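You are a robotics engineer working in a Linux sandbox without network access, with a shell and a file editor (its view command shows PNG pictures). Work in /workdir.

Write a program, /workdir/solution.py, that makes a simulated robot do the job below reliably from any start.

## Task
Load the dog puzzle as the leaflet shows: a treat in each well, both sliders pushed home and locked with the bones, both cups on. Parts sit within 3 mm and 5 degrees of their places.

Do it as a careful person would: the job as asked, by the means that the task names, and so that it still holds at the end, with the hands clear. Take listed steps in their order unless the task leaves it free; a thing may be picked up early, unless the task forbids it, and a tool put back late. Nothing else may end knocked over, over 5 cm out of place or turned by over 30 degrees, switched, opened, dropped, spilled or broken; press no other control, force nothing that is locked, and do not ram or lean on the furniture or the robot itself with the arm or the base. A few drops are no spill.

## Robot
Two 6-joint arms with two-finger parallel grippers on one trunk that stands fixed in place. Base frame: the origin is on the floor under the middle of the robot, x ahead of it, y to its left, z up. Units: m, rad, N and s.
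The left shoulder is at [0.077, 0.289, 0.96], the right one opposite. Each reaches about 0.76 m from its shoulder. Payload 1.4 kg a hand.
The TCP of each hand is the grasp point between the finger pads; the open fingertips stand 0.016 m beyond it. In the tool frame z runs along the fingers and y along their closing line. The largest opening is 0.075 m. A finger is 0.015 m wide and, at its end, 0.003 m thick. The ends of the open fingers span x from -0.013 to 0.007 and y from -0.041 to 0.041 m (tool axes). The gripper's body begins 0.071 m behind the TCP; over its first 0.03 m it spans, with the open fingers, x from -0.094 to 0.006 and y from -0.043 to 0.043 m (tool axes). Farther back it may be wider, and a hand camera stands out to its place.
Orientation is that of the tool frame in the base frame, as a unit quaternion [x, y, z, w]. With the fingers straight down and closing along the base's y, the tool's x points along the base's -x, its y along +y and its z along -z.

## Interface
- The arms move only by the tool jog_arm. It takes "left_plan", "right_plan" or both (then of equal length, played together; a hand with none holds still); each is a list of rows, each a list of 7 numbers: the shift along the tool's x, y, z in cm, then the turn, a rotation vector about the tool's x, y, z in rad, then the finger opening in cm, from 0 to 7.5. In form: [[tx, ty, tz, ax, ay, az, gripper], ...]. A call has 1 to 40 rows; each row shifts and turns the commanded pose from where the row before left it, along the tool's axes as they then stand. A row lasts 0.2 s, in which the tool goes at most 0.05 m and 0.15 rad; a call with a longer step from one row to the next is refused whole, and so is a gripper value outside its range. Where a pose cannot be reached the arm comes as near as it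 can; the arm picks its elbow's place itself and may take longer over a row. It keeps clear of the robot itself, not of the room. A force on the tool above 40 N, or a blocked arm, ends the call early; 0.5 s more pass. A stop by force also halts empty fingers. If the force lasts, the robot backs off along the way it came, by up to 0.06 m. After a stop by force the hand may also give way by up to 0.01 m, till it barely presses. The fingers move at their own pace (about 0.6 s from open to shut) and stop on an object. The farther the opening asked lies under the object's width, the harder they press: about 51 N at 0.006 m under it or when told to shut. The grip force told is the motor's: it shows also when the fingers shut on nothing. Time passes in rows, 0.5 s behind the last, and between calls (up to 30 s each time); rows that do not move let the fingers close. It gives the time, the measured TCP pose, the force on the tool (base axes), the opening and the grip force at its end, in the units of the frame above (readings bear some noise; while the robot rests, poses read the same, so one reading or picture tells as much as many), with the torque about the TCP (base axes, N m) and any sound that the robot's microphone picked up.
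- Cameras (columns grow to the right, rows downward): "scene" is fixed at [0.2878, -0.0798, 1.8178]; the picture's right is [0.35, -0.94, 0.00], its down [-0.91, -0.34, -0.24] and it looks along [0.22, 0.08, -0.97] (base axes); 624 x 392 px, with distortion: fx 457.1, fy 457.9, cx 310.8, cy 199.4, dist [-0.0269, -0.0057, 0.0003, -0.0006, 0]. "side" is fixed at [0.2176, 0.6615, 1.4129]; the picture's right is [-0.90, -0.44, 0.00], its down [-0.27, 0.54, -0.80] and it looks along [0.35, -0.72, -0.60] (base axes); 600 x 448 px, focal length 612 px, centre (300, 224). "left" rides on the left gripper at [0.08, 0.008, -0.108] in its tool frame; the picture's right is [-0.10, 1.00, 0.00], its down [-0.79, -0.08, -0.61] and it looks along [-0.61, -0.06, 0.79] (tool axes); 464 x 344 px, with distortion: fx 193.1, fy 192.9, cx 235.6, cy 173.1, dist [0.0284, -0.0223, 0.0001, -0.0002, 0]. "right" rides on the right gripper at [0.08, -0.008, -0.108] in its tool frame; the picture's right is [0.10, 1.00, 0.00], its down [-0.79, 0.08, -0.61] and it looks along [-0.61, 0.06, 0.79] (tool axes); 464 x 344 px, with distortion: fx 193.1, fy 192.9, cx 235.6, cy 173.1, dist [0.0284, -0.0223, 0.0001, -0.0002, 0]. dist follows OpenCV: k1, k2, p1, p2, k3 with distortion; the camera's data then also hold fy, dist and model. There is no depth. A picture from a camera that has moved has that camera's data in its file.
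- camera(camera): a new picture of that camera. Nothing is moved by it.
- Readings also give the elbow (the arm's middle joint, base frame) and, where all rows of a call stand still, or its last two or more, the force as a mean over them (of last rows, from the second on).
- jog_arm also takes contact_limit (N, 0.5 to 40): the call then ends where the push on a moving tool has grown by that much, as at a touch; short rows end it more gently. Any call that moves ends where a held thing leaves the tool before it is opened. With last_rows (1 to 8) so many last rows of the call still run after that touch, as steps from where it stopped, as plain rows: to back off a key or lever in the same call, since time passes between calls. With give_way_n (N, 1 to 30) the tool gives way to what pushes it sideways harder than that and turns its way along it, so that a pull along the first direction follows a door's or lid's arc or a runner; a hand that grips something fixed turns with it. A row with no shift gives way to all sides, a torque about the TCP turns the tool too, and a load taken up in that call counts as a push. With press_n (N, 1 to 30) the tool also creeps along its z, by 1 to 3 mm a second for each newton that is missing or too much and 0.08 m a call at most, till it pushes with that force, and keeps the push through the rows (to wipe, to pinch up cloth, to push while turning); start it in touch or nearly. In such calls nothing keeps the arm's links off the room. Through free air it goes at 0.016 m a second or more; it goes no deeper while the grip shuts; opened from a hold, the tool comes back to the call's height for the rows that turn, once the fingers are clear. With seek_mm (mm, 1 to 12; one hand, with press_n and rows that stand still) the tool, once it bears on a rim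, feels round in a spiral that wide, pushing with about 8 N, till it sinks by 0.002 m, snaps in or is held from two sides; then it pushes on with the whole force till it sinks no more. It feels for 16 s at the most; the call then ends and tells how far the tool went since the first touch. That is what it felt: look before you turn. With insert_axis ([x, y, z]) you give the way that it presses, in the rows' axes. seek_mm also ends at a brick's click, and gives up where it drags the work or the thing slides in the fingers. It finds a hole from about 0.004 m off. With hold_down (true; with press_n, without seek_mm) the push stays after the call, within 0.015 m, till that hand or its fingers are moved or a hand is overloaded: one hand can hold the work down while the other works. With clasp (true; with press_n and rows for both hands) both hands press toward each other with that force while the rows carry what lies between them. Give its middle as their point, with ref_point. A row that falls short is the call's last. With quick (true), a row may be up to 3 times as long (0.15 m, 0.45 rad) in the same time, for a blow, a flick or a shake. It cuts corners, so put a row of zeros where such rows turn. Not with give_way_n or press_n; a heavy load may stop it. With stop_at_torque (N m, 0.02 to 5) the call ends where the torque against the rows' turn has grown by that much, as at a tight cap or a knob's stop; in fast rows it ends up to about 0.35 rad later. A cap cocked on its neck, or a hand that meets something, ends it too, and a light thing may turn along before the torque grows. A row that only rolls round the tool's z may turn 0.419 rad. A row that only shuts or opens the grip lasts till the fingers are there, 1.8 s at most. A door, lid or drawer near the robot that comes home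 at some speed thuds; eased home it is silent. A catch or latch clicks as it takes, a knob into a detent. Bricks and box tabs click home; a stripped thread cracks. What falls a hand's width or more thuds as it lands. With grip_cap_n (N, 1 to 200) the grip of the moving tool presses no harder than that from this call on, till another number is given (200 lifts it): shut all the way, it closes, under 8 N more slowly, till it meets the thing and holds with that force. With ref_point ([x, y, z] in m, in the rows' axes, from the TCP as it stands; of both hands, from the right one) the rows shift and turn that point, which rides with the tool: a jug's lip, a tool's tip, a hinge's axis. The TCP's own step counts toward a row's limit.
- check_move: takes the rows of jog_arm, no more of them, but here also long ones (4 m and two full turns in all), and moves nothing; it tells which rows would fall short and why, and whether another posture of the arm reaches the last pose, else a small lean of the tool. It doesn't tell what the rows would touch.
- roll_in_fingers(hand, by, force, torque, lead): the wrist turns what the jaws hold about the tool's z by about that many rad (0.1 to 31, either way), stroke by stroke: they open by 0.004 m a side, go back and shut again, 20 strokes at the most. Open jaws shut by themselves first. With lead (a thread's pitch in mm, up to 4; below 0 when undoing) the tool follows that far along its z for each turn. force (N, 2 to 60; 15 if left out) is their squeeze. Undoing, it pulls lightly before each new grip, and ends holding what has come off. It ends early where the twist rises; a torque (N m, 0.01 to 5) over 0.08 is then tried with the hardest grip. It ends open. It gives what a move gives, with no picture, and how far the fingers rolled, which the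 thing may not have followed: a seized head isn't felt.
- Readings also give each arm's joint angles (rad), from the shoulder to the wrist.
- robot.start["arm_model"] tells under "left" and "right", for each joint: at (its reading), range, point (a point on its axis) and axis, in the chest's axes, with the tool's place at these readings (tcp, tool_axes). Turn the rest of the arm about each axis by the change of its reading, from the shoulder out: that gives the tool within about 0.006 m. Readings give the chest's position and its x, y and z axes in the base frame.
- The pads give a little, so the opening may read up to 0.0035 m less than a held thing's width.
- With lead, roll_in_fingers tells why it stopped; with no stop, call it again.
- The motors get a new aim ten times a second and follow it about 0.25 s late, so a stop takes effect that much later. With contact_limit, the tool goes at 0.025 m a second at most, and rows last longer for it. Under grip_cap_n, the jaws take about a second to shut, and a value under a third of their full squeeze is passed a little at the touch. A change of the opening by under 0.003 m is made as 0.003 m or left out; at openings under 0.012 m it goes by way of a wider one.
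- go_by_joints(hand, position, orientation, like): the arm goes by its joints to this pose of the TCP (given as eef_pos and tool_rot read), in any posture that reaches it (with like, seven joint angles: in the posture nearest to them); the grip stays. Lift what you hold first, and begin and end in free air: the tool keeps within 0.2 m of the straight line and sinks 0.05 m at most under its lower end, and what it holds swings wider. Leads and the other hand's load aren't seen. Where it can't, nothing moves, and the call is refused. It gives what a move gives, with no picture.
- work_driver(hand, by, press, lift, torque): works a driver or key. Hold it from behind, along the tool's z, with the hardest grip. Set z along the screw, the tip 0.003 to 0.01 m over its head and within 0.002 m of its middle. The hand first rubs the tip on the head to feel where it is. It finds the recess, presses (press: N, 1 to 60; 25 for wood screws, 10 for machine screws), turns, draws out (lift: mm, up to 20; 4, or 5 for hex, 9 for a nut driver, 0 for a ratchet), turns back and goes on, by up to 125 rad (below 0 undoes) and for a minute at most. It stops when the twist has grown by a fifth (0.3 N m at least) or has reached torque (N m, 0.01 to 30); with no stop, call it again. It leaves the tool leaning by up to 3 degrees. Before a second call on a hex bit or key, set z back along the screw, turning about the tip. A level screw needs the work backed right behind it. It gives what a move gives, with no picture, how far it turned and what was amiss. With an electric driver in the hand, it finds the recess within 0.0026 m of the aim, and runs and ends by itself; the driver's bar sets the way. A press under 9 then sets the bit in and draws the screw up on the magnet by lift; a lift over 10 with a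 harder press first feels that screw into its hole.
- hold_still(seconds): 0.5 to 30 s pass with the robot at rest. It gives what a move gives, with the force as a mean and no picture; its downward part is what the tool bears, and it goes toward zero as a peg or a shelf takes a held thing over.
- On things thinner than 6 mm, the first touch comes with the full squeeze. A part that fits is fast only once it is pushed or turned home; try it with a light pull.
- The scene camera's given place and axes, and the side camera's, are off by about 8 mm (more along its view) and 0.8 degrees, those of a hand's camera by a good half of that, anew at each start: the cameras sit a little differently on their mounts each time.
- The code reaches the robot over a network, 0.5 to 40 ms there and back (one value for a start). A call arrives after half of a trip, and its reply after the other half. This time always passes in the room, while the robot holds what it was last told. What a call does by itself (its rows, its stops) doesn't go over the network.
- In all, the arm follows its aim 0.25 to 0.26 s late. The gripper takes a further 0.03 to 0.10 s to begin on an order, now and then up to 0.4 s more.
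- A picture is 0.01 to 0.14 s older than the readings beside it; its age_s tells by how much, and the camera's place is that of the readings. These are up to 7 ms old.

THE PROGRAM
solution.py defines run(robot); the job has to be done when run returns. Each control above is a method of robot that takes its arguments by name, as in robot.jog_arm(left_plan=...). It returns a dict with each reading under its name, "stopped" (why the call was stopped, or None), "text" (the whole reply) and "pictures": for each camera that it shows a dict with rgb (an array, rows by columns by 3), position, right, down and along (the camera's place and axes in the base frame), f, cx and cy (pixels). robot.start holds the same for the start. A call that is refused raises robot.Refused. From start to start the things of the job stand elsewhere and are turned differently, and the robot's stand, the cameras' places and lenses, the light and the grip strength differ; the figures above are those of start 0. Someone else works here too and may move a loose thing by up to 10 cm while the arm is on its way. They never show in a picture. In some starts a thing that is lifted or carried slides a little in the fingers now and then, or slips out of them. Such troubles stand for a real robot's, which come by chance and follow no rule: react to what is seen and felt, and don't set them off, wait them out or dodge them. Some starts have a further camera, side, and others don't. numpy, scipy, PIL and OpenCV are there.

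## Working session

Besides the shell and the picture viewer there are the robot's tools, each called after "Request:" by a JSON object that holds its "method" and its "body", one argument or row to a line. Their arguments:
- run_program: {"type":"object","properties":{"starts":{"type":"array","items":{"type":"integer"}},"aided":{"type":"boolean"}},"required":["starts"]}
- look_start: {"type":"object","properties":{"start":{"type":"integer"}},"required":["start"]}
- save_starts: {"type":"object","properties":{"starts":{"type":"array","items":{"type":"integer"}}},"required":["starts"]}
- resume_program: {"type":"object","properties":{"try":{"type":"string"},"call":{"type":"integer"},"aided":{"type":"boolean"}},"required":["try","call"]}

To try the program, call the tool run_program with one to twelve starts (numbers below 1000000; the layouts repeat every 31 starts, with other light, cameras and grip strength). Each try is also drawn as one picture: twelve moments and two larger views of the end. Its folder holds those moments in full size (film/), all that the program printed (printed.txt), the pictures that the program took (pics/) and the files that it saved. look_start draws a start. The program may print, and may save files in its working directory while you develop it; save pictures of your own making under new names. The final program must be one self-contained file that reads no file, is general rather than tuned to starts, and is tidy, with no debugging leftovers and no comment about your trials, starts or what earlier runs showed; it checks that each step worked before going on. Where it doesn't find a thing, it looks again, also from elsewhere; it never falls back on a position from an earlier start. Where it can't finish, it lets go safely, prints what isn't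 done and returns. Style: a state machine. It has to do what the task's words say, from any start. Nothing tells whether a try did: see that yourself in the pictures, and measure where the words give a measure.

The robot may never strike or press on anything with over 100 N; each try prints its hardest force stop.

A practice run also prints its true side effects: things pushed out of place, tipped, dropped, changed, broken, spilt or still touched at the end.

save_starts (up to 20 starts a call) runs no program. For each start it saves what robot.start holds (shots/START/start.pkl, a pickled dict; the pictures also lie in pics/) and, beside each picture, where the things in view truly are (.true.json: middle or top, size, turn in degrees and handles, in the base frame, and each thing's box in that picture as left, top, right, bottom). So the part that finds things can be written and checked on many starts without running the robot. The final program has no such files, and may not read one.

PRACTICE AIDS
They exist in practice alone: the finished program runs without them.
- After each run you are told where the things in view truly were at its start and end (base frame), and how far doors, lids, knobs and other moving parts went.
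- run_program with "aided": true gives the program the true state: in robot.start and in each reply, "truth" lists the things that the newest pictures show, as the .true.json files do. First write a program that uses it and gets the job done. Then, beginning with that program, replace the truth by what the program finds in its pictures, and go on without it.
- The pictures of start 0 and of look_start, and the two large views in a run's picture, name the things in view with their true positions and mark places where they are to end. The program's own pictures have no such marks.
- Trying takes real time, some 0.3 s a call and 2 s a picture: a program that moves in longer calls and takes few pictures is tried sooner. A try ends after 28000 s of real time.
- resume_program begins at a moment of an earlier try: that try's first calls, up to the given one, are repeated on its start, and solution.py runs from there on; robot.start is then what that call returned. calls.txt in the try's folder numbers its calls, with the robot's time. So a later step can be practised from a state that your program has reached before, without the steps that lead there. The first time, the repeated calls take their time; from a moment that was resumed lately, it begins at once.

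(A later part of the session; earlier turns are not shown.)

```bash
cd /workdir && cat dev/devtail.py dev/lib.py dev/p1.py; tail -5 solution.py; python3 tab.py | head -80
```

```text
# ======== DEV ONLY
import pickle as _pk, time as _time, traceback as _tb, builtins as _bi, io as _io
np.set_printoptions(linewidth=200, suppress=True, precision=1)
_LOG = dict(calls=[], fits=[], states=[], text=[])
_ECHO = False
def print(*a):
    s = ' '.join(str(x) for x in a); _LOG['text'].append(s)
    if _ECHO: _bi.print(s)
class _Rec:
    def __init__(s, r): s.r = r; s.start = r.start; s.Refused = r.Refused; s.npic = 0; s.clock = 0
    def __getattr__(s, name):
        f = getattr(s.r, name)
        def g(**k):
            o = f(**k); d = dict(o); d.pop('text', None) if 'press_n' not in k and not o.get('stopped') else None
            s.clock = o.get('clock', s.clock)
            if d.get('pictures'):
                s.npic += 1
                d['pictures'] = {n: {**p, 'rgb': cv2.imencode('.webp', np.asarray(p['rgb']), [cv2.IMWRITE_WEBP_QUALITY, 101])[1] if _KEEP else None} for n, p in d['pictures'].items()}
            _LOG['calls'].append((name, k, d))
            if o.get('stopped'): print('  !! stopped', o['stopped'])
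            return o
        return g
_KEEP = False
def _snap(job):
    r = job.robot; job.robot = None
    for a in job.arms: a.robot = None; a.reply = {k: v for k, v in a.reply.items() if k not in ('pictures', 'truth', 'text')}
    f = _io.BytesIO(); P = _pk.Pickler(f); G = {id(globals()[n]): n for n in ('TREAT','SLIDER','BONE','CUP','Job','Arm','Belief','World','Thing','Slot','Plan')}
    try: return _flatten(job, {})
    finally:
        job.robot = r
        for a in job.arms: a.robot = r
def _flatten(o, memo):
    if isinstance(o, Kind): return ('K', o.name)
    if isinstance(o, (Job, Arm, Belief, World, Thing, Slot, Plan, Lag)):
        if id(o) in memo: return ('R', id(o))
        memo[id(o)] = 1
        return ('O', type(o).__name__, id(o), {k: _flatten(v, memo) for k, v in vars(o).items()})
    if isinstance(o, list): return ('L', [_flatten(v, memo) for v in o])
    if isinstance(o, Counter): return ('V', Counter({k: v for k, v in o.items() if isinstance(k, (str, tuple))}))
    if isinstance(o, np.ndarray): return ('V', o.astype(np.float16) if o.size > 10000 else o.astype(np.float32) if o.size > 5000 else o.copy())
    return ('V', o)
def _restore(t, memo):
    if t[0] == 'K': return next(k for k in KINDS if k.name == t[1])
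    if t[0] == 'R': return memo[t[1]]
    if t[0] == 'L': return [_restore(v, memo) for v in t[1]]
    if t[0] == 'V': return t[1].astype(float) if isinstance(t[1], np.ndarray) and t[1].dtype.kind == 'f' else t[1]
    o = memo[t[2]] = object.__new__(globals()[t[1]])
    for k, v in t[3].items(): setattr(o, k, _restore(v, memo))
    return o
def _wrap_state(name):
    f = getattr(Job, name)
    def g(s):
        import zlib
        _LOG['states'].append((len(_LOG['calls']), name, zlib.compress(_pk.dumps(_snap(s)), 1)))
        print(f'[{len(_LOG["states"])-1}] call {len(_LOG["calls"])} t={s.robot.clock:.0f} {name.upper()}')
        o = f(s)
        if name in ('choose', 'approach') and s.plan is not None and o in (State.APPROACH, State.GRASP):
            p = s.plan; T = p.thing.pose @ p.grasp
            print(f'    plan {p.cost:.1f} {p.arm.side} {p.thing.kind.name} {p.thing.pose[:3,3]*1000} tilt {np.degrees(np.arccos(min(1,-T[2,2]))):.0f} yaw {np.degrees(yaw_of(T))%360-180:.0f} w {p.width*1000:.0f} -> {p.slot.name}', '' if p.relay is None else f'relay {p.relay[:2,3]*1000}')
        if name == 'survey' and o is State.CHOOSE:
            print('    board', s.belief.board()[:2, 3] * 1000, round(yaw_of(s.belief.board()) / DEG, 1), 'tray', None if s.world.tray is None else s.world.tray[:2, 3] * 1000, ' '.join(f'{t.kind.name[0]}({t.pose[0,3]*1000:.0f},{t.pose[1,3]*1000:.0f}){t.score:.2f}' for t in s.world.loose))
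        return o
    setattr(Job, name, g)
for _s in State:
    if _s is not State.DONE: _wrap_state(_s.name.lower())
def _wrap_fit(name):
    f = globals()[name]
    def g(picture, *a, **k):
        o = f(picture, *a, **k); kind = a[0].name if isinstance(a[0], Kind) else name[4:]
        _LOG['fits'].append((len(_LOG['calls']) - 1, kind, a[1] if isinstance(a[0], Kind) else a[0], o.seen, o.agree, o.share, picture.camera))
        return o
    globals()[name] = g
for _n in ('fit_board', 'fit_part', 'fit_fingers'): _wrap_fit(_n)
_look = Job.look
def _look2(s):
    A = s.arm; before = (A.pose() @ A.lens(), s.belief.board()); p = _look(s)
    if p.board is not None:
        d = to_twist(inv(inv(before[1]) @ before[0]) @ inv(s.belief.board()) @ p.camera)
        print(f'    pic {len(_LOG["calls"])-1} board {p.board.agree} {p.board.share:.2f} jump {norm(d[:3])/DEG:.2f}deg {norm(d[3:])/MM:.1f}mm' + (f' BOARD MOVED {apart(before[1], s.belief.board())[0]/MM:.0f}' if apart(before[1], s.belief.board())[0] > .003 else ''))
    else: print(f'    pic {len(_LOG["calls"])-1} no board')
    return p
Job.look = _look2
_follow = Arm.follow
def _follow2(s, path, *a, **k):
    goal = s.pose(joints=path[-1]); _follow(s, path, *a, **k); d = s.pose()
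    print(f'    move {s.side[0]} to {goal[:3,3]*1000} err {(d-goal)[:3,3]*1000} {apart(d,goal)[1]/DEG:.2f}deg F {s.read("force")} op {s.read("opening")*1000:.1f}')
Arm.follow = _follow2
_RESUME = None
_SKIP = ()
def run(robot):
    t0 = _time.process_time(); r = _Rec(robot)
    _LOG['start'] = {**robot.start, 'pictures': {n: {**p, 'rgb': np.asarray(p['rgb'])[::8, ::8].copy()} for n, p in robot.start.get('pictures', {}).items()}}
    try:
        if _RESUME:
            import zlib, base64
            job = _restore(_pk.loads(zlib.decompress(base64.b64decode(_RESUME[1]))), {}); job.robot = r
            for a in job.arms: a.robot = r
            job.run(State[_RESUME[0].upper()])
        else:
            job = Job(r)
            for sl in job.world.slots: sl.done = sl.kind.name in _SKIP
            job.run()
        for a in job.arms: print(a.side, (a.errors() * 1000).round(1).tolist(), a.lag.terms * 1000)
    except Exception:
        print(_tb.format_exc())
    finally:
        print(f'END cpu {_time.process_time()-t0:.0f}s clock {r.clock} calls {len(_LOG["calls"])} pics {r.npic}')
        if not _ECHO:
            open('log.txt', 'w').write('\n'.join(_LOG['text'])); _pk.dump(_LOG, open('log.pkl', 'wb'))
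            _bi.print('\n'.join(t for t in _LOG['text'] if t.startswith(('END', 'Not', 'The', 'Trace')) or 'early' in t)[-900:])
import glob,pickle,sys,os,time
for _f in sorted(glob.glob('/workdir/src/*.py')): exec(compile(open(_f).read(),_f,'exec'))
np.set_printoptions(linewidth=200,suppress=True,precision=2)
from vis import mont,pics
def shot(i): return pickle.load(open(f'/workdir/shots/{i}/start.pkl','rb'))
def draw(pic,sets,c=None,r=50,s=360):
    if c is None: c=sets[0].mean(0)
    c=np.array(c,float); k=s/(2*r)
    im=cv2.warpAffine(np.asarray(pic.data['rgb']),np.array([[k,0,s/2-k*c[0]],[0,k,s/2-k*c[1]]]),(s,s),flags=cv2.INTER_CUBIC)
    for uv,col in zip(sets,[(255,0,255),(0,0,255),(255,255,0),(255,0,0)]):
        for u in (uv-c)*k+s/2: cv2.circle(im,tuple(np.clip(u*16,-1e5,1e5).astype(int)),14,col,-1,cv2.LINE_AA,4)
    return im
import zlib
_t=open('/workdir/dev/devtail.py').read()
exec(_t[_t.index('def _restore'):_t.index('def _wrap_state')])
def U(o,h):
    s=-1 if h=='left' else 1; u=np.array(o[h+'_joint angles'])[[0,1,3,4,5,6]]; return np.array([s*u[0],u[1],u[2],u[3],s*(u[4]-np.pi/2),s*u[5]])
class Run:
    def __init__(s,name):
        s.dir=glob.glob(f'/workdir/runs/{name}*')[0]; s.L=pickle.load(open(s.dir+'/log.pkl','rb')); s.calls=s.L['calls']; s.fits=s.L['fits']
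        idx=[i for i,c in enumerate(s.calls) if c[0]=='camera']
        files=[f for f in sorted(glob.glob(s.dir+'/pics/*.png'),key=lambda f:int(os.path.basename(f).split('_')[0])) if not os.path.basename(f).startswith('000')]
        s.files=dict(zip(idx,files[-len(idx):])); s.idx=idx
    def cam(s,i): return s.calls[i][1]['camera']
    def data(s,i):
        p=dict(s.calls[i][2]['pictures'][s.cam(i)]); p['rgb']=cv2.imread(s.files[i])[...,::-1].copy(); return p
    def job(s,k): return _restore(pickle.loads(zlib.decompress(s.L['states'][k][2])),{})
    def job_after(s,i): return s.job(next((k for k,x in enumerate(s.L['states']) if x[0]>i),len(s.L['states'])-1))
    def reply(s,i): return next(c[2] for c in s.calls[i::-1] if c[0]!='camera')
    def pic(s,i):
        p=Picture(s.data(i)); j=s.job_after(i); c=s.cam(i)
        if c in('left','right'):
            a=j.arms[c=='right']; a.joints=U(s.reply(i),c); p.camera=a.pose()@a.lens(); p.lens=a.lens()
            F=[f for f in s.fits if f[0]==i and f[1]!='fingers' and f[1]!='board']
            if F: p.camera=F[-1][6]
            p.blockers=[planes_of(x)@a.lens() for x in hand_pieces(s.reply(i)[c+'_opening'])]
        elif j.scene_camera is not None and c=='scene': p.camera=j.scene_camera
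        return p
    def show(s,i,kinds=None,c=None,r=None,size=464,last=False):
        p=s.pic(i); K={k.name:k for k in KINDS}; sets=[]
        F=[f for f in s.fits if f[0]==i and f[1] in K and (kinds is None or f[1] in kinds)]
        if last: F=F[-1:]
        for f in F:
            k=K[f[1]]; pts=np.vstack([k.rims[::2,:3],silhouette(p,f[3],k.pieces)[0][::3]]); sets.append((p.project(carry(f[3],pts)),f))
        if r: im=draw(p,[np.vstack([x for x,f in sets])] if sets else [],c if c is not None else sets[-1][0].mean(0) if sets else (235,190),r,size)
        else:
            im=p.data['rgb'].copy()
            for uv,f in sets:
                for u in uv: cv2.circle(im,tuple(np.clip(u*16,-1e5,1e5).astype(int)),8,(255,0,255),-1,cv2.LINE_AA,4)
                cv2.putText(im,f'{f[1][0]}{f[5]:.2f}',tuple(np.clip(uv.max(0),0,999).astype(int)),0,.35,(255,255,0))
        cv2.putText(im,f'{i}'+(f' {sets[-1][1][4]} {sets[-1][1][5]:.2f}' if r and sets else ''),(3,14),0,.5,(255,255,255),1,cv2.LINE_AA); return im
    def motions(s):
        out=[]; aim={}; base={h:shift(.06,y,.96) for h,y in(('left',.3),('right',-.3))}; q={}
        rd=U
        for i,(n,k,o) in enumerate(s.calls):
            if n=='go_by_joints':
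                h=k['hand']; aim[h]=pose(Rotation.from_quat(k['orientation']).as_matrix(),k['position']); q[h]=rd(o,h)
            if n=='jog_arm':
                h='left' if 'left_plan' in k else 'right'
                if h not in aim: continue
                A=[inverse(inv(base[h])@aim[h])]
                for r in k[h+'_plan']: aim[h]=aim[h]@from_twist(np.r_[r[3:6],np.array(r[:3])/100]); A.append(inverse(inv(base[h])@aim[h]))
                out.append((i,h,np.array(A),q[h],rd(o,h),o)); q[h]=rd(o,h)
                if o['stopped'] or 'press_n' in k: del aim[h]
        return out
from lib import *
sys.path.insert(0,'..'); os.chdir('..')
from tab import truth
N={'liver treat':TREAT,'puzzle slider':SLIDER,'locking bone':BONE,'puzzle cup':CUP}
class FR: pass
for i in map(int,sys.argv[1:]):
    r=FR(); r.start=shot(i); J=Job(r); T=truth(i); W=J.world
    for t in T:
        P=flat(*t['centre'][:2],t['foot_top_z'][0],t['yaw']*DEG) if 'foot_top_z' in t else None
        if t['name']=='dog puzzle board': J.belief.put_board(P)
        if 'tray' in t['name']: W.tray=P@flat(0,0,0,np.pi/2)
        if t['name'] in N: W.loose.append(Thing(N[t['name']],P))
    s=f'{i}: '; t0=time.time()
    while True:
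        todo=[x for x in W.slots if not x.done]
        if not todo: break
        sl=[x for x in todo if x.kind is todo[0].kind]; th=[x for x in W.loose if x.kind is sl[0].kind]
        if not th: sl[0].done=True; continue
        p=min(plans(W,J.arms,th,sl),key=lambda p:p.cost); G=p.thing.pose@p.grasp
        s+=f"{p.thing.kind.name[0]}{p.arm.side[0].upper()}{np.degrees(np.arccos(min(1,-G[2,2]))):.0f}"+(f"w{p.width*1000:.0f}" if p.thing.kind is BONE else '')+f"({p.cost:.1f}){'>' if p.relay is not None else ' '}"
        if not np.isfinite(p.cost) or len(s)>300: break
        if p.relay is not None: p.thing.pose=p.relay
        else: W.loose.remove(p.thing); p.slot.done=True; p.slot.part=p.slot.home
    print(s,f'{time.time()-t0:.0f}s')
        print(f'END cpu {_time.process_time()-t0:.0f}s clock {r.clock} calls {len(_LOG["calls"])} pics {r.npic}')
        if not _ECHO:
            open('log.txt', 'w').write('\n'.join(_LOG['text'])); _pk.dump(_LOG, open('log.pkl', 'wb'))
            _bi.print('\n'.join(t for t in _LOG['text'] if t.startswith(('END', 'Not', 'The', 'Trace')) or 'early' in t)[-900:])
_SKIP=('treat',)
0 B[0.526, 0.186, 0.757] -93 [0.296, 0.188, 0.034] T[0.555, -0.13, 0.746] -90  L[0.321, 0.0911, 0.9687] R[0.254, -0.4716, 1.0223] 0.9601 cam[ 0.29 -0.08  1.82] f457.1 193.1 (344, 464, 3)
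    t(0.49,-0.04) t(0.49,-0.11) t(0.48,-0.16) t(0.43,-0.02) s(0.55,-0.06,-90) s(0.55,-0.20,-90) b(0.54,-0.13,-90) b(0.68,-0.13,-96) c(0.62,-0.07) c(0.72,-0.21)  set()
1 B[0.467, 0.189, 0.757] -98 [0.296, 0.188, 0.034] T[0.505, -0.13, 0.746] -90  L[0.3186, 0.1064, 0.9679] R[0.255, -0.4749, 0.9669] 0.9599 cam[0.06 0.22 2.09] f514.9 193.1 (344, 464, 3)
    t(0.45,-0.04) t(0.43,-0.10) t(0.41,-0.15) t(0.35,-0.07) s(0.50,-0.06,-90) s(0.50,-0.20,-90) b(0.49,-0.13,-90) b(0.64,-0.13,115) c(0.57,-0.07) c(0.66,-0.20)  set()
2 B[0.481, 0.286, 0.757] -90 [0.296, 0.188, 0.034] T[0.505, -0.03, 0.746] -90  L[0.3293, 0.2174, 0.9676] R[0.2774, -0.4367, 0.9657] 0.9601 cam[ 0.17 -0.13  1.8 ] f412.5 193.1 (344, 464, 3)
    t(0.43,0.05) t(0.43,-0.00) t(0.43,-0.06) t(0.31,0.02) s(0.50,0.04,-90) s(0.50,-0.10,-90) b(0.49,-0.03,-90) b(0.66,-0.10,126) c(0.57,0.03) c(0.57,-0.09)  {'dog puzzle leaflet'}
3 B[0.464, 0.188, 0.757] -86 [0.296, 0.188, 0.034] T[0.505, -0.13, 0.746] -90  L[0.264, 0.0734, 0.9974] R[0.314, -0.2329, 0.9685] 0.96 cam[0.22 0.05 1.71] f508.2 193.1 (344, 464, 3)
    t(0.41,-0.06) t(0.43,-0.10) t(0.43,-0.16) t(0.45,-0.24) s(0.50,-0.06,-90) s(0.50,-0.20,-90) b(0.49,-0.14,-37) b(0.58,-0.21,-64) c(0.57,-0.07) c(0.67,-0.20)  set()
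4 B[0.422, 0.229, 0.757] 168 [0.296, 0.188, 0.034] T[0.505, -0.08, 0.746] -90  L[0.2535, 0.0985, 1.0182] R[0.2695, -0.4565, 0.9676] 0.9601 cam[ 0.19 -0.29  1.77] f514.9 193.1 (344, 464, 3)
    t(0.41,0.01) t(0.45,-0.02) t(0.43,-0.12) t(0.37,-0.07) s(0.50,-0.01,-90) s(0.50,-0.15,-90) b(0.49,-0.08,-90) b(0.56,-0.08,-90) c(0.57,-0.02) c(0.57,-0.14)  set()
5 B[0.49, 0.235, 0.757] -90 [0.296, 0.188, 0.034] T[0.505, -0.08, 0.746] -90  L[0.2512, 0.1065, 1.0239] R[0.255, -0.469, 0.9671] 0.96 cam[ 0.19 -0.26  1.77] f459.3 193.1 (344, 464, 3)
    t(0.43,-0.00) t(0.43,-0.05) t(0.41,-0.09) t(0.31,-0.20) s(0.49,-0.01,-87) s(0.50,-0.15,-90) b(0.49,-0.08,-90) b(0.56,-0.15,-135) c(0.57,-0.02) c(0.68,-0.15)  set()
6 B[0.433, 0.183, 0.757] 99 [0.296, 0.188, 0.034] T[0.505, -0.13, 0.746] -90  L[0.2509, 0.1024, 1.0173] R[0.2532, -0.4746, 1.0146] 0.9599 cam[0.19 0.1  1.77] f514.9 193.1 (344, 464, 3)
    t(0.43,-0.05) t(0.43,-0.10) t(0.43,-0.16) t(0.33,-0.07) s(0.50,-0.06,-90) s(0.50,-0.20,-90) b(0.49,-0.13,-90) b(0.64,-0.10,-55) c(0.57,-0.07) c(0.57,-0.19)  set()
7 B[0.481, 0.191, 0.757] 0 [0.296, 0.188, 0.034] T[0.505, -0.13, 0.746] -90  L[0.3044, 0.1423, 0.9986] R[0.2535, -0.4725, 1.0207] 0.9601 cam[ 0.22 -0.21  1.79] f476.1 193.1 (344, 464, 3)
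    t(0.43,-0.05) t(0.43,-0.10) t(0.43,-0.16) t(0.37,-0.03) s(0.50,-0.06,-90) s(0.50,-0.20,-90) b(0.49,-0.13,-90) b(0.64,-0.13,-65) c(0.57,-0.07) c(0.58,-0.15)  set()
8 B[0.473, 0.136, 0.757] -88 [0.296, 0.188, 0.034] T[0.505, -0.18, 0.746] -90  L[0.2661, 0.0681, 0.9684] R[0.3192, -0.235, 0.9683] 0.9598 cam[0.31 0.01 1.71] f507.0 193.1 (344, 464, 3)
    t(0.43,-0.10) t(0.43,-0.15) t(0.43,-0.21) t(0.31,-0.09) s(0.50,-0.11,-90) s(0.50,-0.25,-90) b(0.49,-0.18,-90) b(0.64,-0.16,111) c(0.57,-0.12) c(0.56,-0.25)  set()
9 B[0.478, 0.088, 0.757] -84 [0.296, 0.188, 0.034] T[0.505, -0.23, 0.746] -90  L[0.2739, 0.0058, 0.9685] R[0.345, -0.2941, 0.9681] 0.96 cam[0.18 0.01 1.7 ] f424.3 193.1 (344, 464, 3)
    t(0.43,-0.16) t(0.43,-0.20) t(0.42,-0.27) t(0.35,-0.23) s(0.50,-0.16,-90) s(0.50,-0.30,-90) b(0.49,-0.23,-90) b(0.60,-0.21,159) c(0.67,-0.30) c(0.57,-0.29)  set()
10 B[0.49, 0.285, 0.757] -90 [0.296, 0.188, 0.034] T[0.505, -0.03, 0.746] -90  L[0.3579, 0.2477, 0.9681] R[0.2774, -0.4404, 0.9963] 0.9599 cam[0.18 0.05 1.81] f474.9 193.1 (344, 464, 3)
    t(0.44,0.05) t(0.43,-0.00) t(0.43,-0.06) t(0.32,-0.07) s(0.50,0.04,-90) s(0.50,-0.10,-90) b(0.49,-0.03,-90) b(0.67,-0.07,108) c(0.59,0.04) c(0.57,-0.09)  {'dog puzzle leaflet'}
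11 B[0.472, 0.188, 0.757] -87 [0.296, 0.188, 0.034] T[0.505, -0.13, 0.746] -90  L[0.258, 0.0869, 1.0015] R[0.2492, -0.4798, 0.9667] 0.9599 cam[ 0.21 -0.14  1.8 ] f454.3 193.1 (344, 464, 3)
    t(0.41,-0.04) t(0.41,-0.11) t(0.43,-0.16) t(0.30,-0.18) s(0.50,-0.06,-90) s(0.50,-0.20,-90) b(0.53,-0.13,-173) b(0.63,-0.10,-173) c(0.57,-0.07) c(0.66,-0.21)  set()
12 B[0.49, 0.185, 0.757] -90 [0.296, 0.188, 0.034] T[0.505, -0.13, 0.746] -90  L[0.321, 0.0972, 0.9678] R[0.2856, -0.1738, 0.9934] 0.96 cam[0.47 0.12 1.72] f435.0 193.1 (344, 464, 3)
    t(0.43,-0.05) t(0.43,-0.10) t(0.43,-0.16) t(0.41,-0.22) s(0.48,-0.04,95) s(0.50,-0.20,-90) b(0.52,-0.13,-130) b(0.58,-0.20,96) c(0.56,-0.07) c(0.65,-0.15)  set()
13 B[0.48, 0.185, 0.757] -82 [0.296, 0.188, 0.034] T[0.505, -0.13, 0.746] -90  L[0.2576, 0.0876, 1.0158] R[0.2417, -0.4841, 0.9666] 0.9602 cam[ 0.23 -0.23  1.79] f499.9 193.1 (344, 464, 3)
    t(0.41,-0.05) t(0.43,-0.10) t(0.43,-0.16) t(0.42,-0.21) s(0.50,-0.06,-90) s(0.50,-0.20,-90) b(0.49,-0.13,-90) b(0.67,-0.18,23) c(0.57,-0.07) c(0.57,-0.19)  set()
14 B[0.54, 0.135, 0.757] -90 [0.296, 0.188, 0.034] T[0.555, -0.18, 0.746] -90  L[0.2655, 0.074, 0.9973] R[0.3201, -0.2312, 0.9681] 0.96 cam[0.27 0.09 1.71] f514.9 193.1 (344, 464, 3)
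    t(0.46,-0.12) t(0.48,-0.15) t(0.48,-0.21) t(0.40,-0.18) s(0.55,-0.11,-90) s(0.55,-0.25,-90) b(0.54,-0.18,-90) b(0.73,-0.24,75) c(0.62,-0.12) c(0.62,-0.24)  set()
15 B[0.47, 0.083, 0.757] -174 [0.296, 0.188, 0.034] T[0.505, -0.23, 0.746] -90  L[0.2751, 0.0087, 0.9697] R[0.214, -0.51, 0.9683] 0.9601 cam[0.23 0.   1.78] f494.4 193.1 (344, 464, 3)
    t(0.45,-0.14) t(0.43,-0.20) t(0.43,-0.26) t(0.33,-0.21) s(0.51,-0.15,85) s(0.50,-0.30,-90) b(0.49,-0.23,-90) b(0.64,-0.22,-97) c(0.58,-0.16) c(0.57,-0.29)  set()
16 B[0.49, 0.235, 0.757] -90 [0.296, 0.188, 0.034] T[0.505, -0.08, 0.746] -90  L[0.3204, 0.103, 0.9679] R[0.2958, -0.1543, 0.9886] 0.96 cam[0.02 0.14 2.  ] f514.9 193.1 (344, 464, 3)
    t(0.41,-0.02) t(0.43,-0.05) t(0.41,-0.11) t(0.31,-0.17) s(0.47,0.01,-151) s(0.50,-0.15,-90) b(0.49,-0.07,38) b(0.68,-0.14,40) c(0.57,-0.02) c(0.58,-0.12)  set()
17 B[0.474, 0.285, 0.757] 123 [0.296, 0.188, 0.034] T[0.505, -0.03, 0.746] -90  L[0.303, 0.1389, 0.9694] R[0.3171, -0.1027, 0.9692] 0.96 cam[0.26 0.15 1.74] f514.9 193.1 (344, 464, 3)
    t(0.42,0.03) t(0.43,-0.00) t(0.45,-0.05) t(0.33,-0.07) s(0.50,0.05,82) s(0.50,-0.10,-90) b(0.49,-0.03,-90) b(0.67,-0.06,-120) c(0.57,0.03) c(0.58,-0.12)  set()
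18 B[0.484, 0.289, 0.757] -96 [0.296, 0.188, 0.034] T[0.505, -0.03, 0.746] -90  L[0.3068, 0.1319, 1.0051] R[0.3095, -0.1336, 0.9697] 0.96 cam[0.16 0.1  2.05] f514.9 193.1 (344, 464, 3)
    t(0.41,0.04) t(0.43,-0.00) t(0.41,-0.07) t(0.34,-0.08) s(0.50,0.04,-90) s(0.50,-0.10,-90) b(0.49,-0.03,-90) b(0.64,0.01,-44) c(0.67,-0.09) c(0.57,-0.09)  set()
19 B[0.49, 0.185, 0.757] -90 [0.296, 0.188, 0.034] T[0.505, -0.13, 0.746] -90  L[0.2564, 0.0898, 0.9964] R[0.2955, -0.1565, 0.9995] 0.9599 cam[0.74 0.01 1.68] f428.8 193.1 (344, 464, 3)
    t(0.43,-0.05) t(0.43,-0.10) t(0.52,-0.13) t(0.34,-0.18) s(0.50,-0.06,-90) s(0.50,-0.20,-90) b(0.49,-0.13,-90) b(0.67,-0.20,52) c(0.58,-0.06) c(0.57,-0.19)  set()
20 B[0.484, 0.184, 0.757] -77 [0.296, 0.188, 0.034] T[0.555, -0.13, 0.746] -90  L[0.2617, 0.0749, 0.9899] R[0.3491, -0.1889, 0.9709] 0.9599 cam[0.64 0.12 1.73] f409.0 193.1 (344, 464, 3)
    t(0.48,-0.05) t(0.48,-0.10) t(0.48,-0.16) t(0.48,-0.23) s(0.55,-0.04,-120) s(0.55,-0.20,-90) b(0.54,-0.13,-90) b(0.61,-0.13,-90) c(0.62,-0.07) c(0.72,-0.20)  set()
21 B[0.45, 0.235, 0.757] -107 [0.296, 0.188, 0.034] T[0.505, -0.08, 0.746] -90  L[0.2974, 0.1535, 0.9694] R[0.3064, -0.1315, 0.9689] 0.96 cam[0.28 0.18 1.71] f514.9 193.1 (344, 464, 3)
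    t(0.41,-0.01) t(0.43,-0.05) t(0.43,-0.11) t(0.34,-0.12) s(0.49,0.01,151) s(0.50,-0.15,-90) b(0.49,-0.08,-90) b(0.67,-0.11,-64) c(0.58,-0.01) c(0.57,-0.12)  set()
22 B[0.385, 0.187, 0.757] 154 [0.296, 0.188, 0.034] T[0.505, -0.13, 0.746] -90  L[0.3121, 0.1215, 0.9896] R[0.2911, -0.1642, 0.9896] 0.9599 cam[0.48 0.19 1.75] f428.0 193.1 (344, 464, 3)
    t(0.43,-0.05) t(0.45,-0.12) t(0.41,-0.12) t(0.37,-0.24) s(0.50,-0.06,-90) s(0.50,-0.20,-90) b(0.49,-0.13,-90) b(0.66,-0.11,71) c(0.57,-0.07) c(0.59,-0.20)  set()
23 B[0.49, 0.135, 0.757] -90 [0.296, 0.188, 0.034] T[0.505, -0.18, 0.746] -90  L[0.2667, 0.0696, 0.9683] R[0.2215, -0.5038, 1.0005] 0.96 cam[0.2  0.08 1.77] f514.9 193.1 (344, 464, 3)
    t(0.43,-0.10) t(0.41,-0.16) t(0.41,-0.21) t(0.37,-0.27) s(0.49,-0.10,-102) s(0.50,-0.25,-90) b(0.49,-0.18,-90) b(0.67,-0.25,-44) c(0.59,-0.13) c(0.58,-0.21)  set()
24 B[0.47, 0.179, 0.757] 165 [0.296, 0.188, 0.034] T[0.505, -0.13, 0.746] -90  L[0.323, 0.0923, 0.9692] R[0.2552, -0.4745, 0.9676] 0.9601 cam[0.23 0.07 1.79] f510.8 193.1 (344, 464, 3)
    t(0.44,-0.04) t(0.43,-0.10) t(0.42,-0.17) t(0.37,-0.01) s(0.50,-0.06,-90) s(0.50,-0.20,-90) b(0.49,-0.13,-90) b(0.68,-0.15,12) c(0.57,-0.07) c(0.57,-0.17)  {'dog puzzle leaflet'}
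25 B[0.49, 0.185, 0.757] -90 [0.296, 0.188, 0.034] T[0.505, -0.13, 0.746] -90  L[0.3164, 0.1039, 0.9685] R[0.3369, -0.1972, 0.9684] 0.96 cam[0.27 0.14 1.71] f514.9 193.1 (344, 464, 3)
    t(0.41,-0.05) t(0.41,-0.10) t(0.43,-0.16) t(0.31,-0.20) s(0.50,-0.06,-90) s(0.50,-0.20,-90) b(0.49,-0.13,-90) b(0.64,-0.13,53) c(0.57,-0.07) c(0.57,-0.19)  set()
26 B[0.494, 0.083, 0.757] -101 [0.296, 0.188, 0.034] T[0.555, -0.23, 0.746] -90  L[0.2735, 0.0247, 0.9694] R[0.2921, -0.2662, 1.0012] 0.9599 cam[0.09 0.09 2.  ] f514.9 193.1 (344, 464, 3)
    t(0.46,-0.16) t(0.48,-0.20) t(0.48,-0.26) t(0.39,-0.14) s(0.55,-0.16,-90) s(0.55,-0.30,-90) b(0.54,-0.23,-90) b(0.73,-0.28,-55) c(0.62,-0.17) c(0.64,-0.31)  set()
27 B[0.49, 0.135, 0.757] -90 [0.296, 0.188, 0.034] T[0.505, -0.18, 0.746] -90  L[0.2675, 0.0517, 0.9687] R[0.3065, -0.2489, 0.9898] 0.9599 cam[0.23 0.11 1.7 ] f514.9 193.1 (344, 464, 3)
    t(0.41,-0.11) t(0.43,-0.15) t(0.43,-0.21) t(0.41,-0.28) s(0.50,-0.11,-90) s(0.50,-0.25,-90) b(0.49,-0.18,-90) b(0.56,-0.18,-90) c(0.57,-0.12) c(0.57,-0.24)  set()
28 B[0.432, 0.189, 0.757] -32 [0.296, 0.188, 0.034] T[0.505, -0.13, 0.746] -90  L[0.2589, 0.0943, 1.0129] R[0.2895, -0.1656, 1.0099] 0.96 cam[0.25 0.07 1.72] f432.0 193.1 (344, 464, 3)
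    t(0.43,-0.05) t(0.43,-0.10) t(0.43,-0.16) t(0.29,-0.11) s(0.50,-0.06,-90) s(0.50,-0.20,-90) b(0.49,-0.13,-90) b(0.56,-0.13,-90) c(0.57,-0.07) c(0.68,-0.19)  set()
29 B[0.49, 0.185, 0.757] -90 [0.296, 0.188, 0.034] T[0.505, -0.13, 0.746] -90  L[0.2633, 0.08, 1.0127] R[0.2782, -0.1842, 1.0312] 0.9599 cam[0.16 0.02 1.7 ] f497.4 193.1 (344, 464, 3)
    t(0.43,-0.05) t(0.43,-0.10) t(0.43,-0.16) t(0.37,-0.14) s(0.50,-0.06,-90) s(0.50,-0.20,-90) b(0.49,-0.13,-90) b(0.65,-0.18,-168) c(0.57,-0.07) c(0.57,-0.17)  set()
30 B[0.49, 0.085, 0.757] -90 [0.296, 0.188, 0.034] T[0.505, -0.23, 0.746] -90  L[0.2739, 0.0086, 0.969] R[0.3199, -0.2311, 1.0086] 0.9597 cam[0.23 0.02 1.72] f514.9 193.1 (344, 464, 3)
    t(0.43,-0.15) t(0.41,-0.21) t(0.43,-0.26) t(0.36,-0.26) s(0.50,-0.16,-90) s(0.50,-0.30,-90) b(0.51,-0.23,82) b(0.68,-0.29,176) c(0.57,-0.20) c(0.57,-0.29)  set()
```

Request:
{"method": "run_program", "body": {
  "starts": [27,4],
  "aided": true
}}

```text
start 27: the program ran to its end; ended at 591 s after 253 calls; force stops 0; side effects: none; picture: runs/008_start27/film.png
truly, at the start (base frame, m): dog puzzle board middle [0.49, 0.135, 0.757], turned -90.0 degrees; liver treat middle [0.412, -0.114, 0.75], turned 157.0 degrees; liver treat middle [0.431, -0.154, 0.75], turned -90.0 degrees; liver treat middle [0.431, -0.206, 0.75], turned -90.0 degrees; liver treat middle [0.405, -0.277, 0.75], turned -176.0 degrees; puzzle slider middle [0.499, -0.112, 0.757], turned -90.0 degrees; puzzle cup middle [0.571, -0.12, 0.766], turned -90.0 degrees; locking bone middle [0.487, -0.18, 0.765], turned -90.0 degrees; puzzle slider middle [0.499, -0.248, 0.757], turned -90.0 degrees; puzzle cup middle [0.571, -0.24, 0.766], turned -90.0 degrees; locking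 bone middle [0.56, -0.18, 0.765], turned -90.0 degrees; puzzle parts tray middle [0.505, -0.18, 0.746], turned -90.0 degrees
truly, at the end (base frame, m): dog puzzle board middle [0.49, 0.135, 0.757], turned -90.0 degrees; liver treat middle [0.412, -0.114, 0.75], turned 157.0 degrees; liver treat middle [0.431, -0.154, 0.75], turned -90.0 degrees; liver treat middle [0.431, -0.206, 0.75], turned -90.0 degrees; liver treat middle [0.405, -0.277, 0.75], turned -176.0 degrees; puzzle slider middle [0.537, 0.022, 0.777], turned -90.0 degrees; puzzle cup middle [0.443, 0.224, 0.793], turned -35.0 degrees; locking bone middle [0.536, 0.209, 0.77], turned -90.0 degrees; puzzle slider middle [0.537, 0.248, 0.777], turned 90.0 degrees; puzzle cup middle [0.442, 0.048, 0.79], turned -12.0 degrees; locking bone middle [0.536, 0.061, 0.77], turned -88.0 degrees; small yellow t-shirt middle [0.562, 0.491, 0.774], its own corners (two of the hem, then the upper outer ends) [[0.562, 0.422, 0.742], [0.562, 0.479, 0.741], [0.656, 0.52, 0.741], [0.48, 0.432, 0.745]], the middle of its top edge [0.567, 0.582, 0.741], 21% lying open; puzzle parts tray middle [0.505, -0.18, 0.746], turned -90.0 degrees
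The puzzle is loaded.
END cpu 39s clock 591.5 calls 253 pics 93

start 4: the program ran to its end; ended at 752 s after 243 calls; force stops 1, the hardest at 40 N; side effects: none; picture: runs/008_start4/film.png
truly, at the start (base frame, m): dog puzzle board middle [0.422, 0.229, 0.757], turned 168.0 degrees; liver treat middle [0.407, 0.009, 0.75], turned 79.0 degrees; liver treat middle [0.448, -0.02, 0.75], turned 58.0 degrees; liver treat middle [0.428, -0.121, 0.75], turned -110.0 degrees; liver treat middle [0.374, -0.065, 0.746], turned 28.0 degrees; puzzle slider middle [0.499, -0.012, 0.757], turned -90.0 degrees; puzzle cup middle [0.571, -0.02, 0.766], turned -90.0 degrees; locking bone middle [0.487, -0.08, 0.765], turned -90.0 degrees; puzzle slider middle [0.499, -0.148, 0.757], turned -90.0 degrees; puzzle cup middle [0.571, -0.14, 0.766], turned -90.0 degrees; locking bone middle [0.56, -0.08, 0.765], turned -90.0 degrees; puzzle parts tray middle [0.505, -0.08, 0.746], turned -90.0 degrees
truly, at the end (base frame, m): dog puzzle board middle [0.422, 0.229, 0.757], turned 168.0 degrees; liver treat middle [0.407, 0.009, 0.75], turned 79.0 degrees; liver treat middle [0.448, -0.02, 0.75], turned 58.0 degrees; liver treat middle [0.428, -0.121, 0.75], turned -109.0 degrees; liver treat middle [0.374, -0.065, 0.746], turned 28.0 degrees; puzzle slider middle [0.466, 0.176, 0.782], turned -12.0 degrees; puzzle cup middle [0.571, -0.02, 0.766], turned -90.0 degrees; locking bone middle [0.223, 0.325, 0.757], turned 97.0 degrees; puzzle slider middle [0.362, 0.193, 0.782], turned -12.0 degrees; puzzle cup middle [0.571, -0.14, 0.766], turned -90.0 degrees; locking bone middle [0.526, 0.159, 0.77], turned -36.0 degrees; small yellow t-shirt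 middle [0.562, 0.591, 0.774], its own corners (two of the hem, then the upper outer ends) [[0.562, 0.522, 0.742], [0.562, 0.579, 0.741], [0.656, 0.62, 0.741], [0.48, 0.532, 0.745]], the middle of its top edge [0.567, 0.682, 0.741], 21% lying open
Not done: left cup, right cup
END cpu 82s clock 752.1 calls 243 pics 96
```

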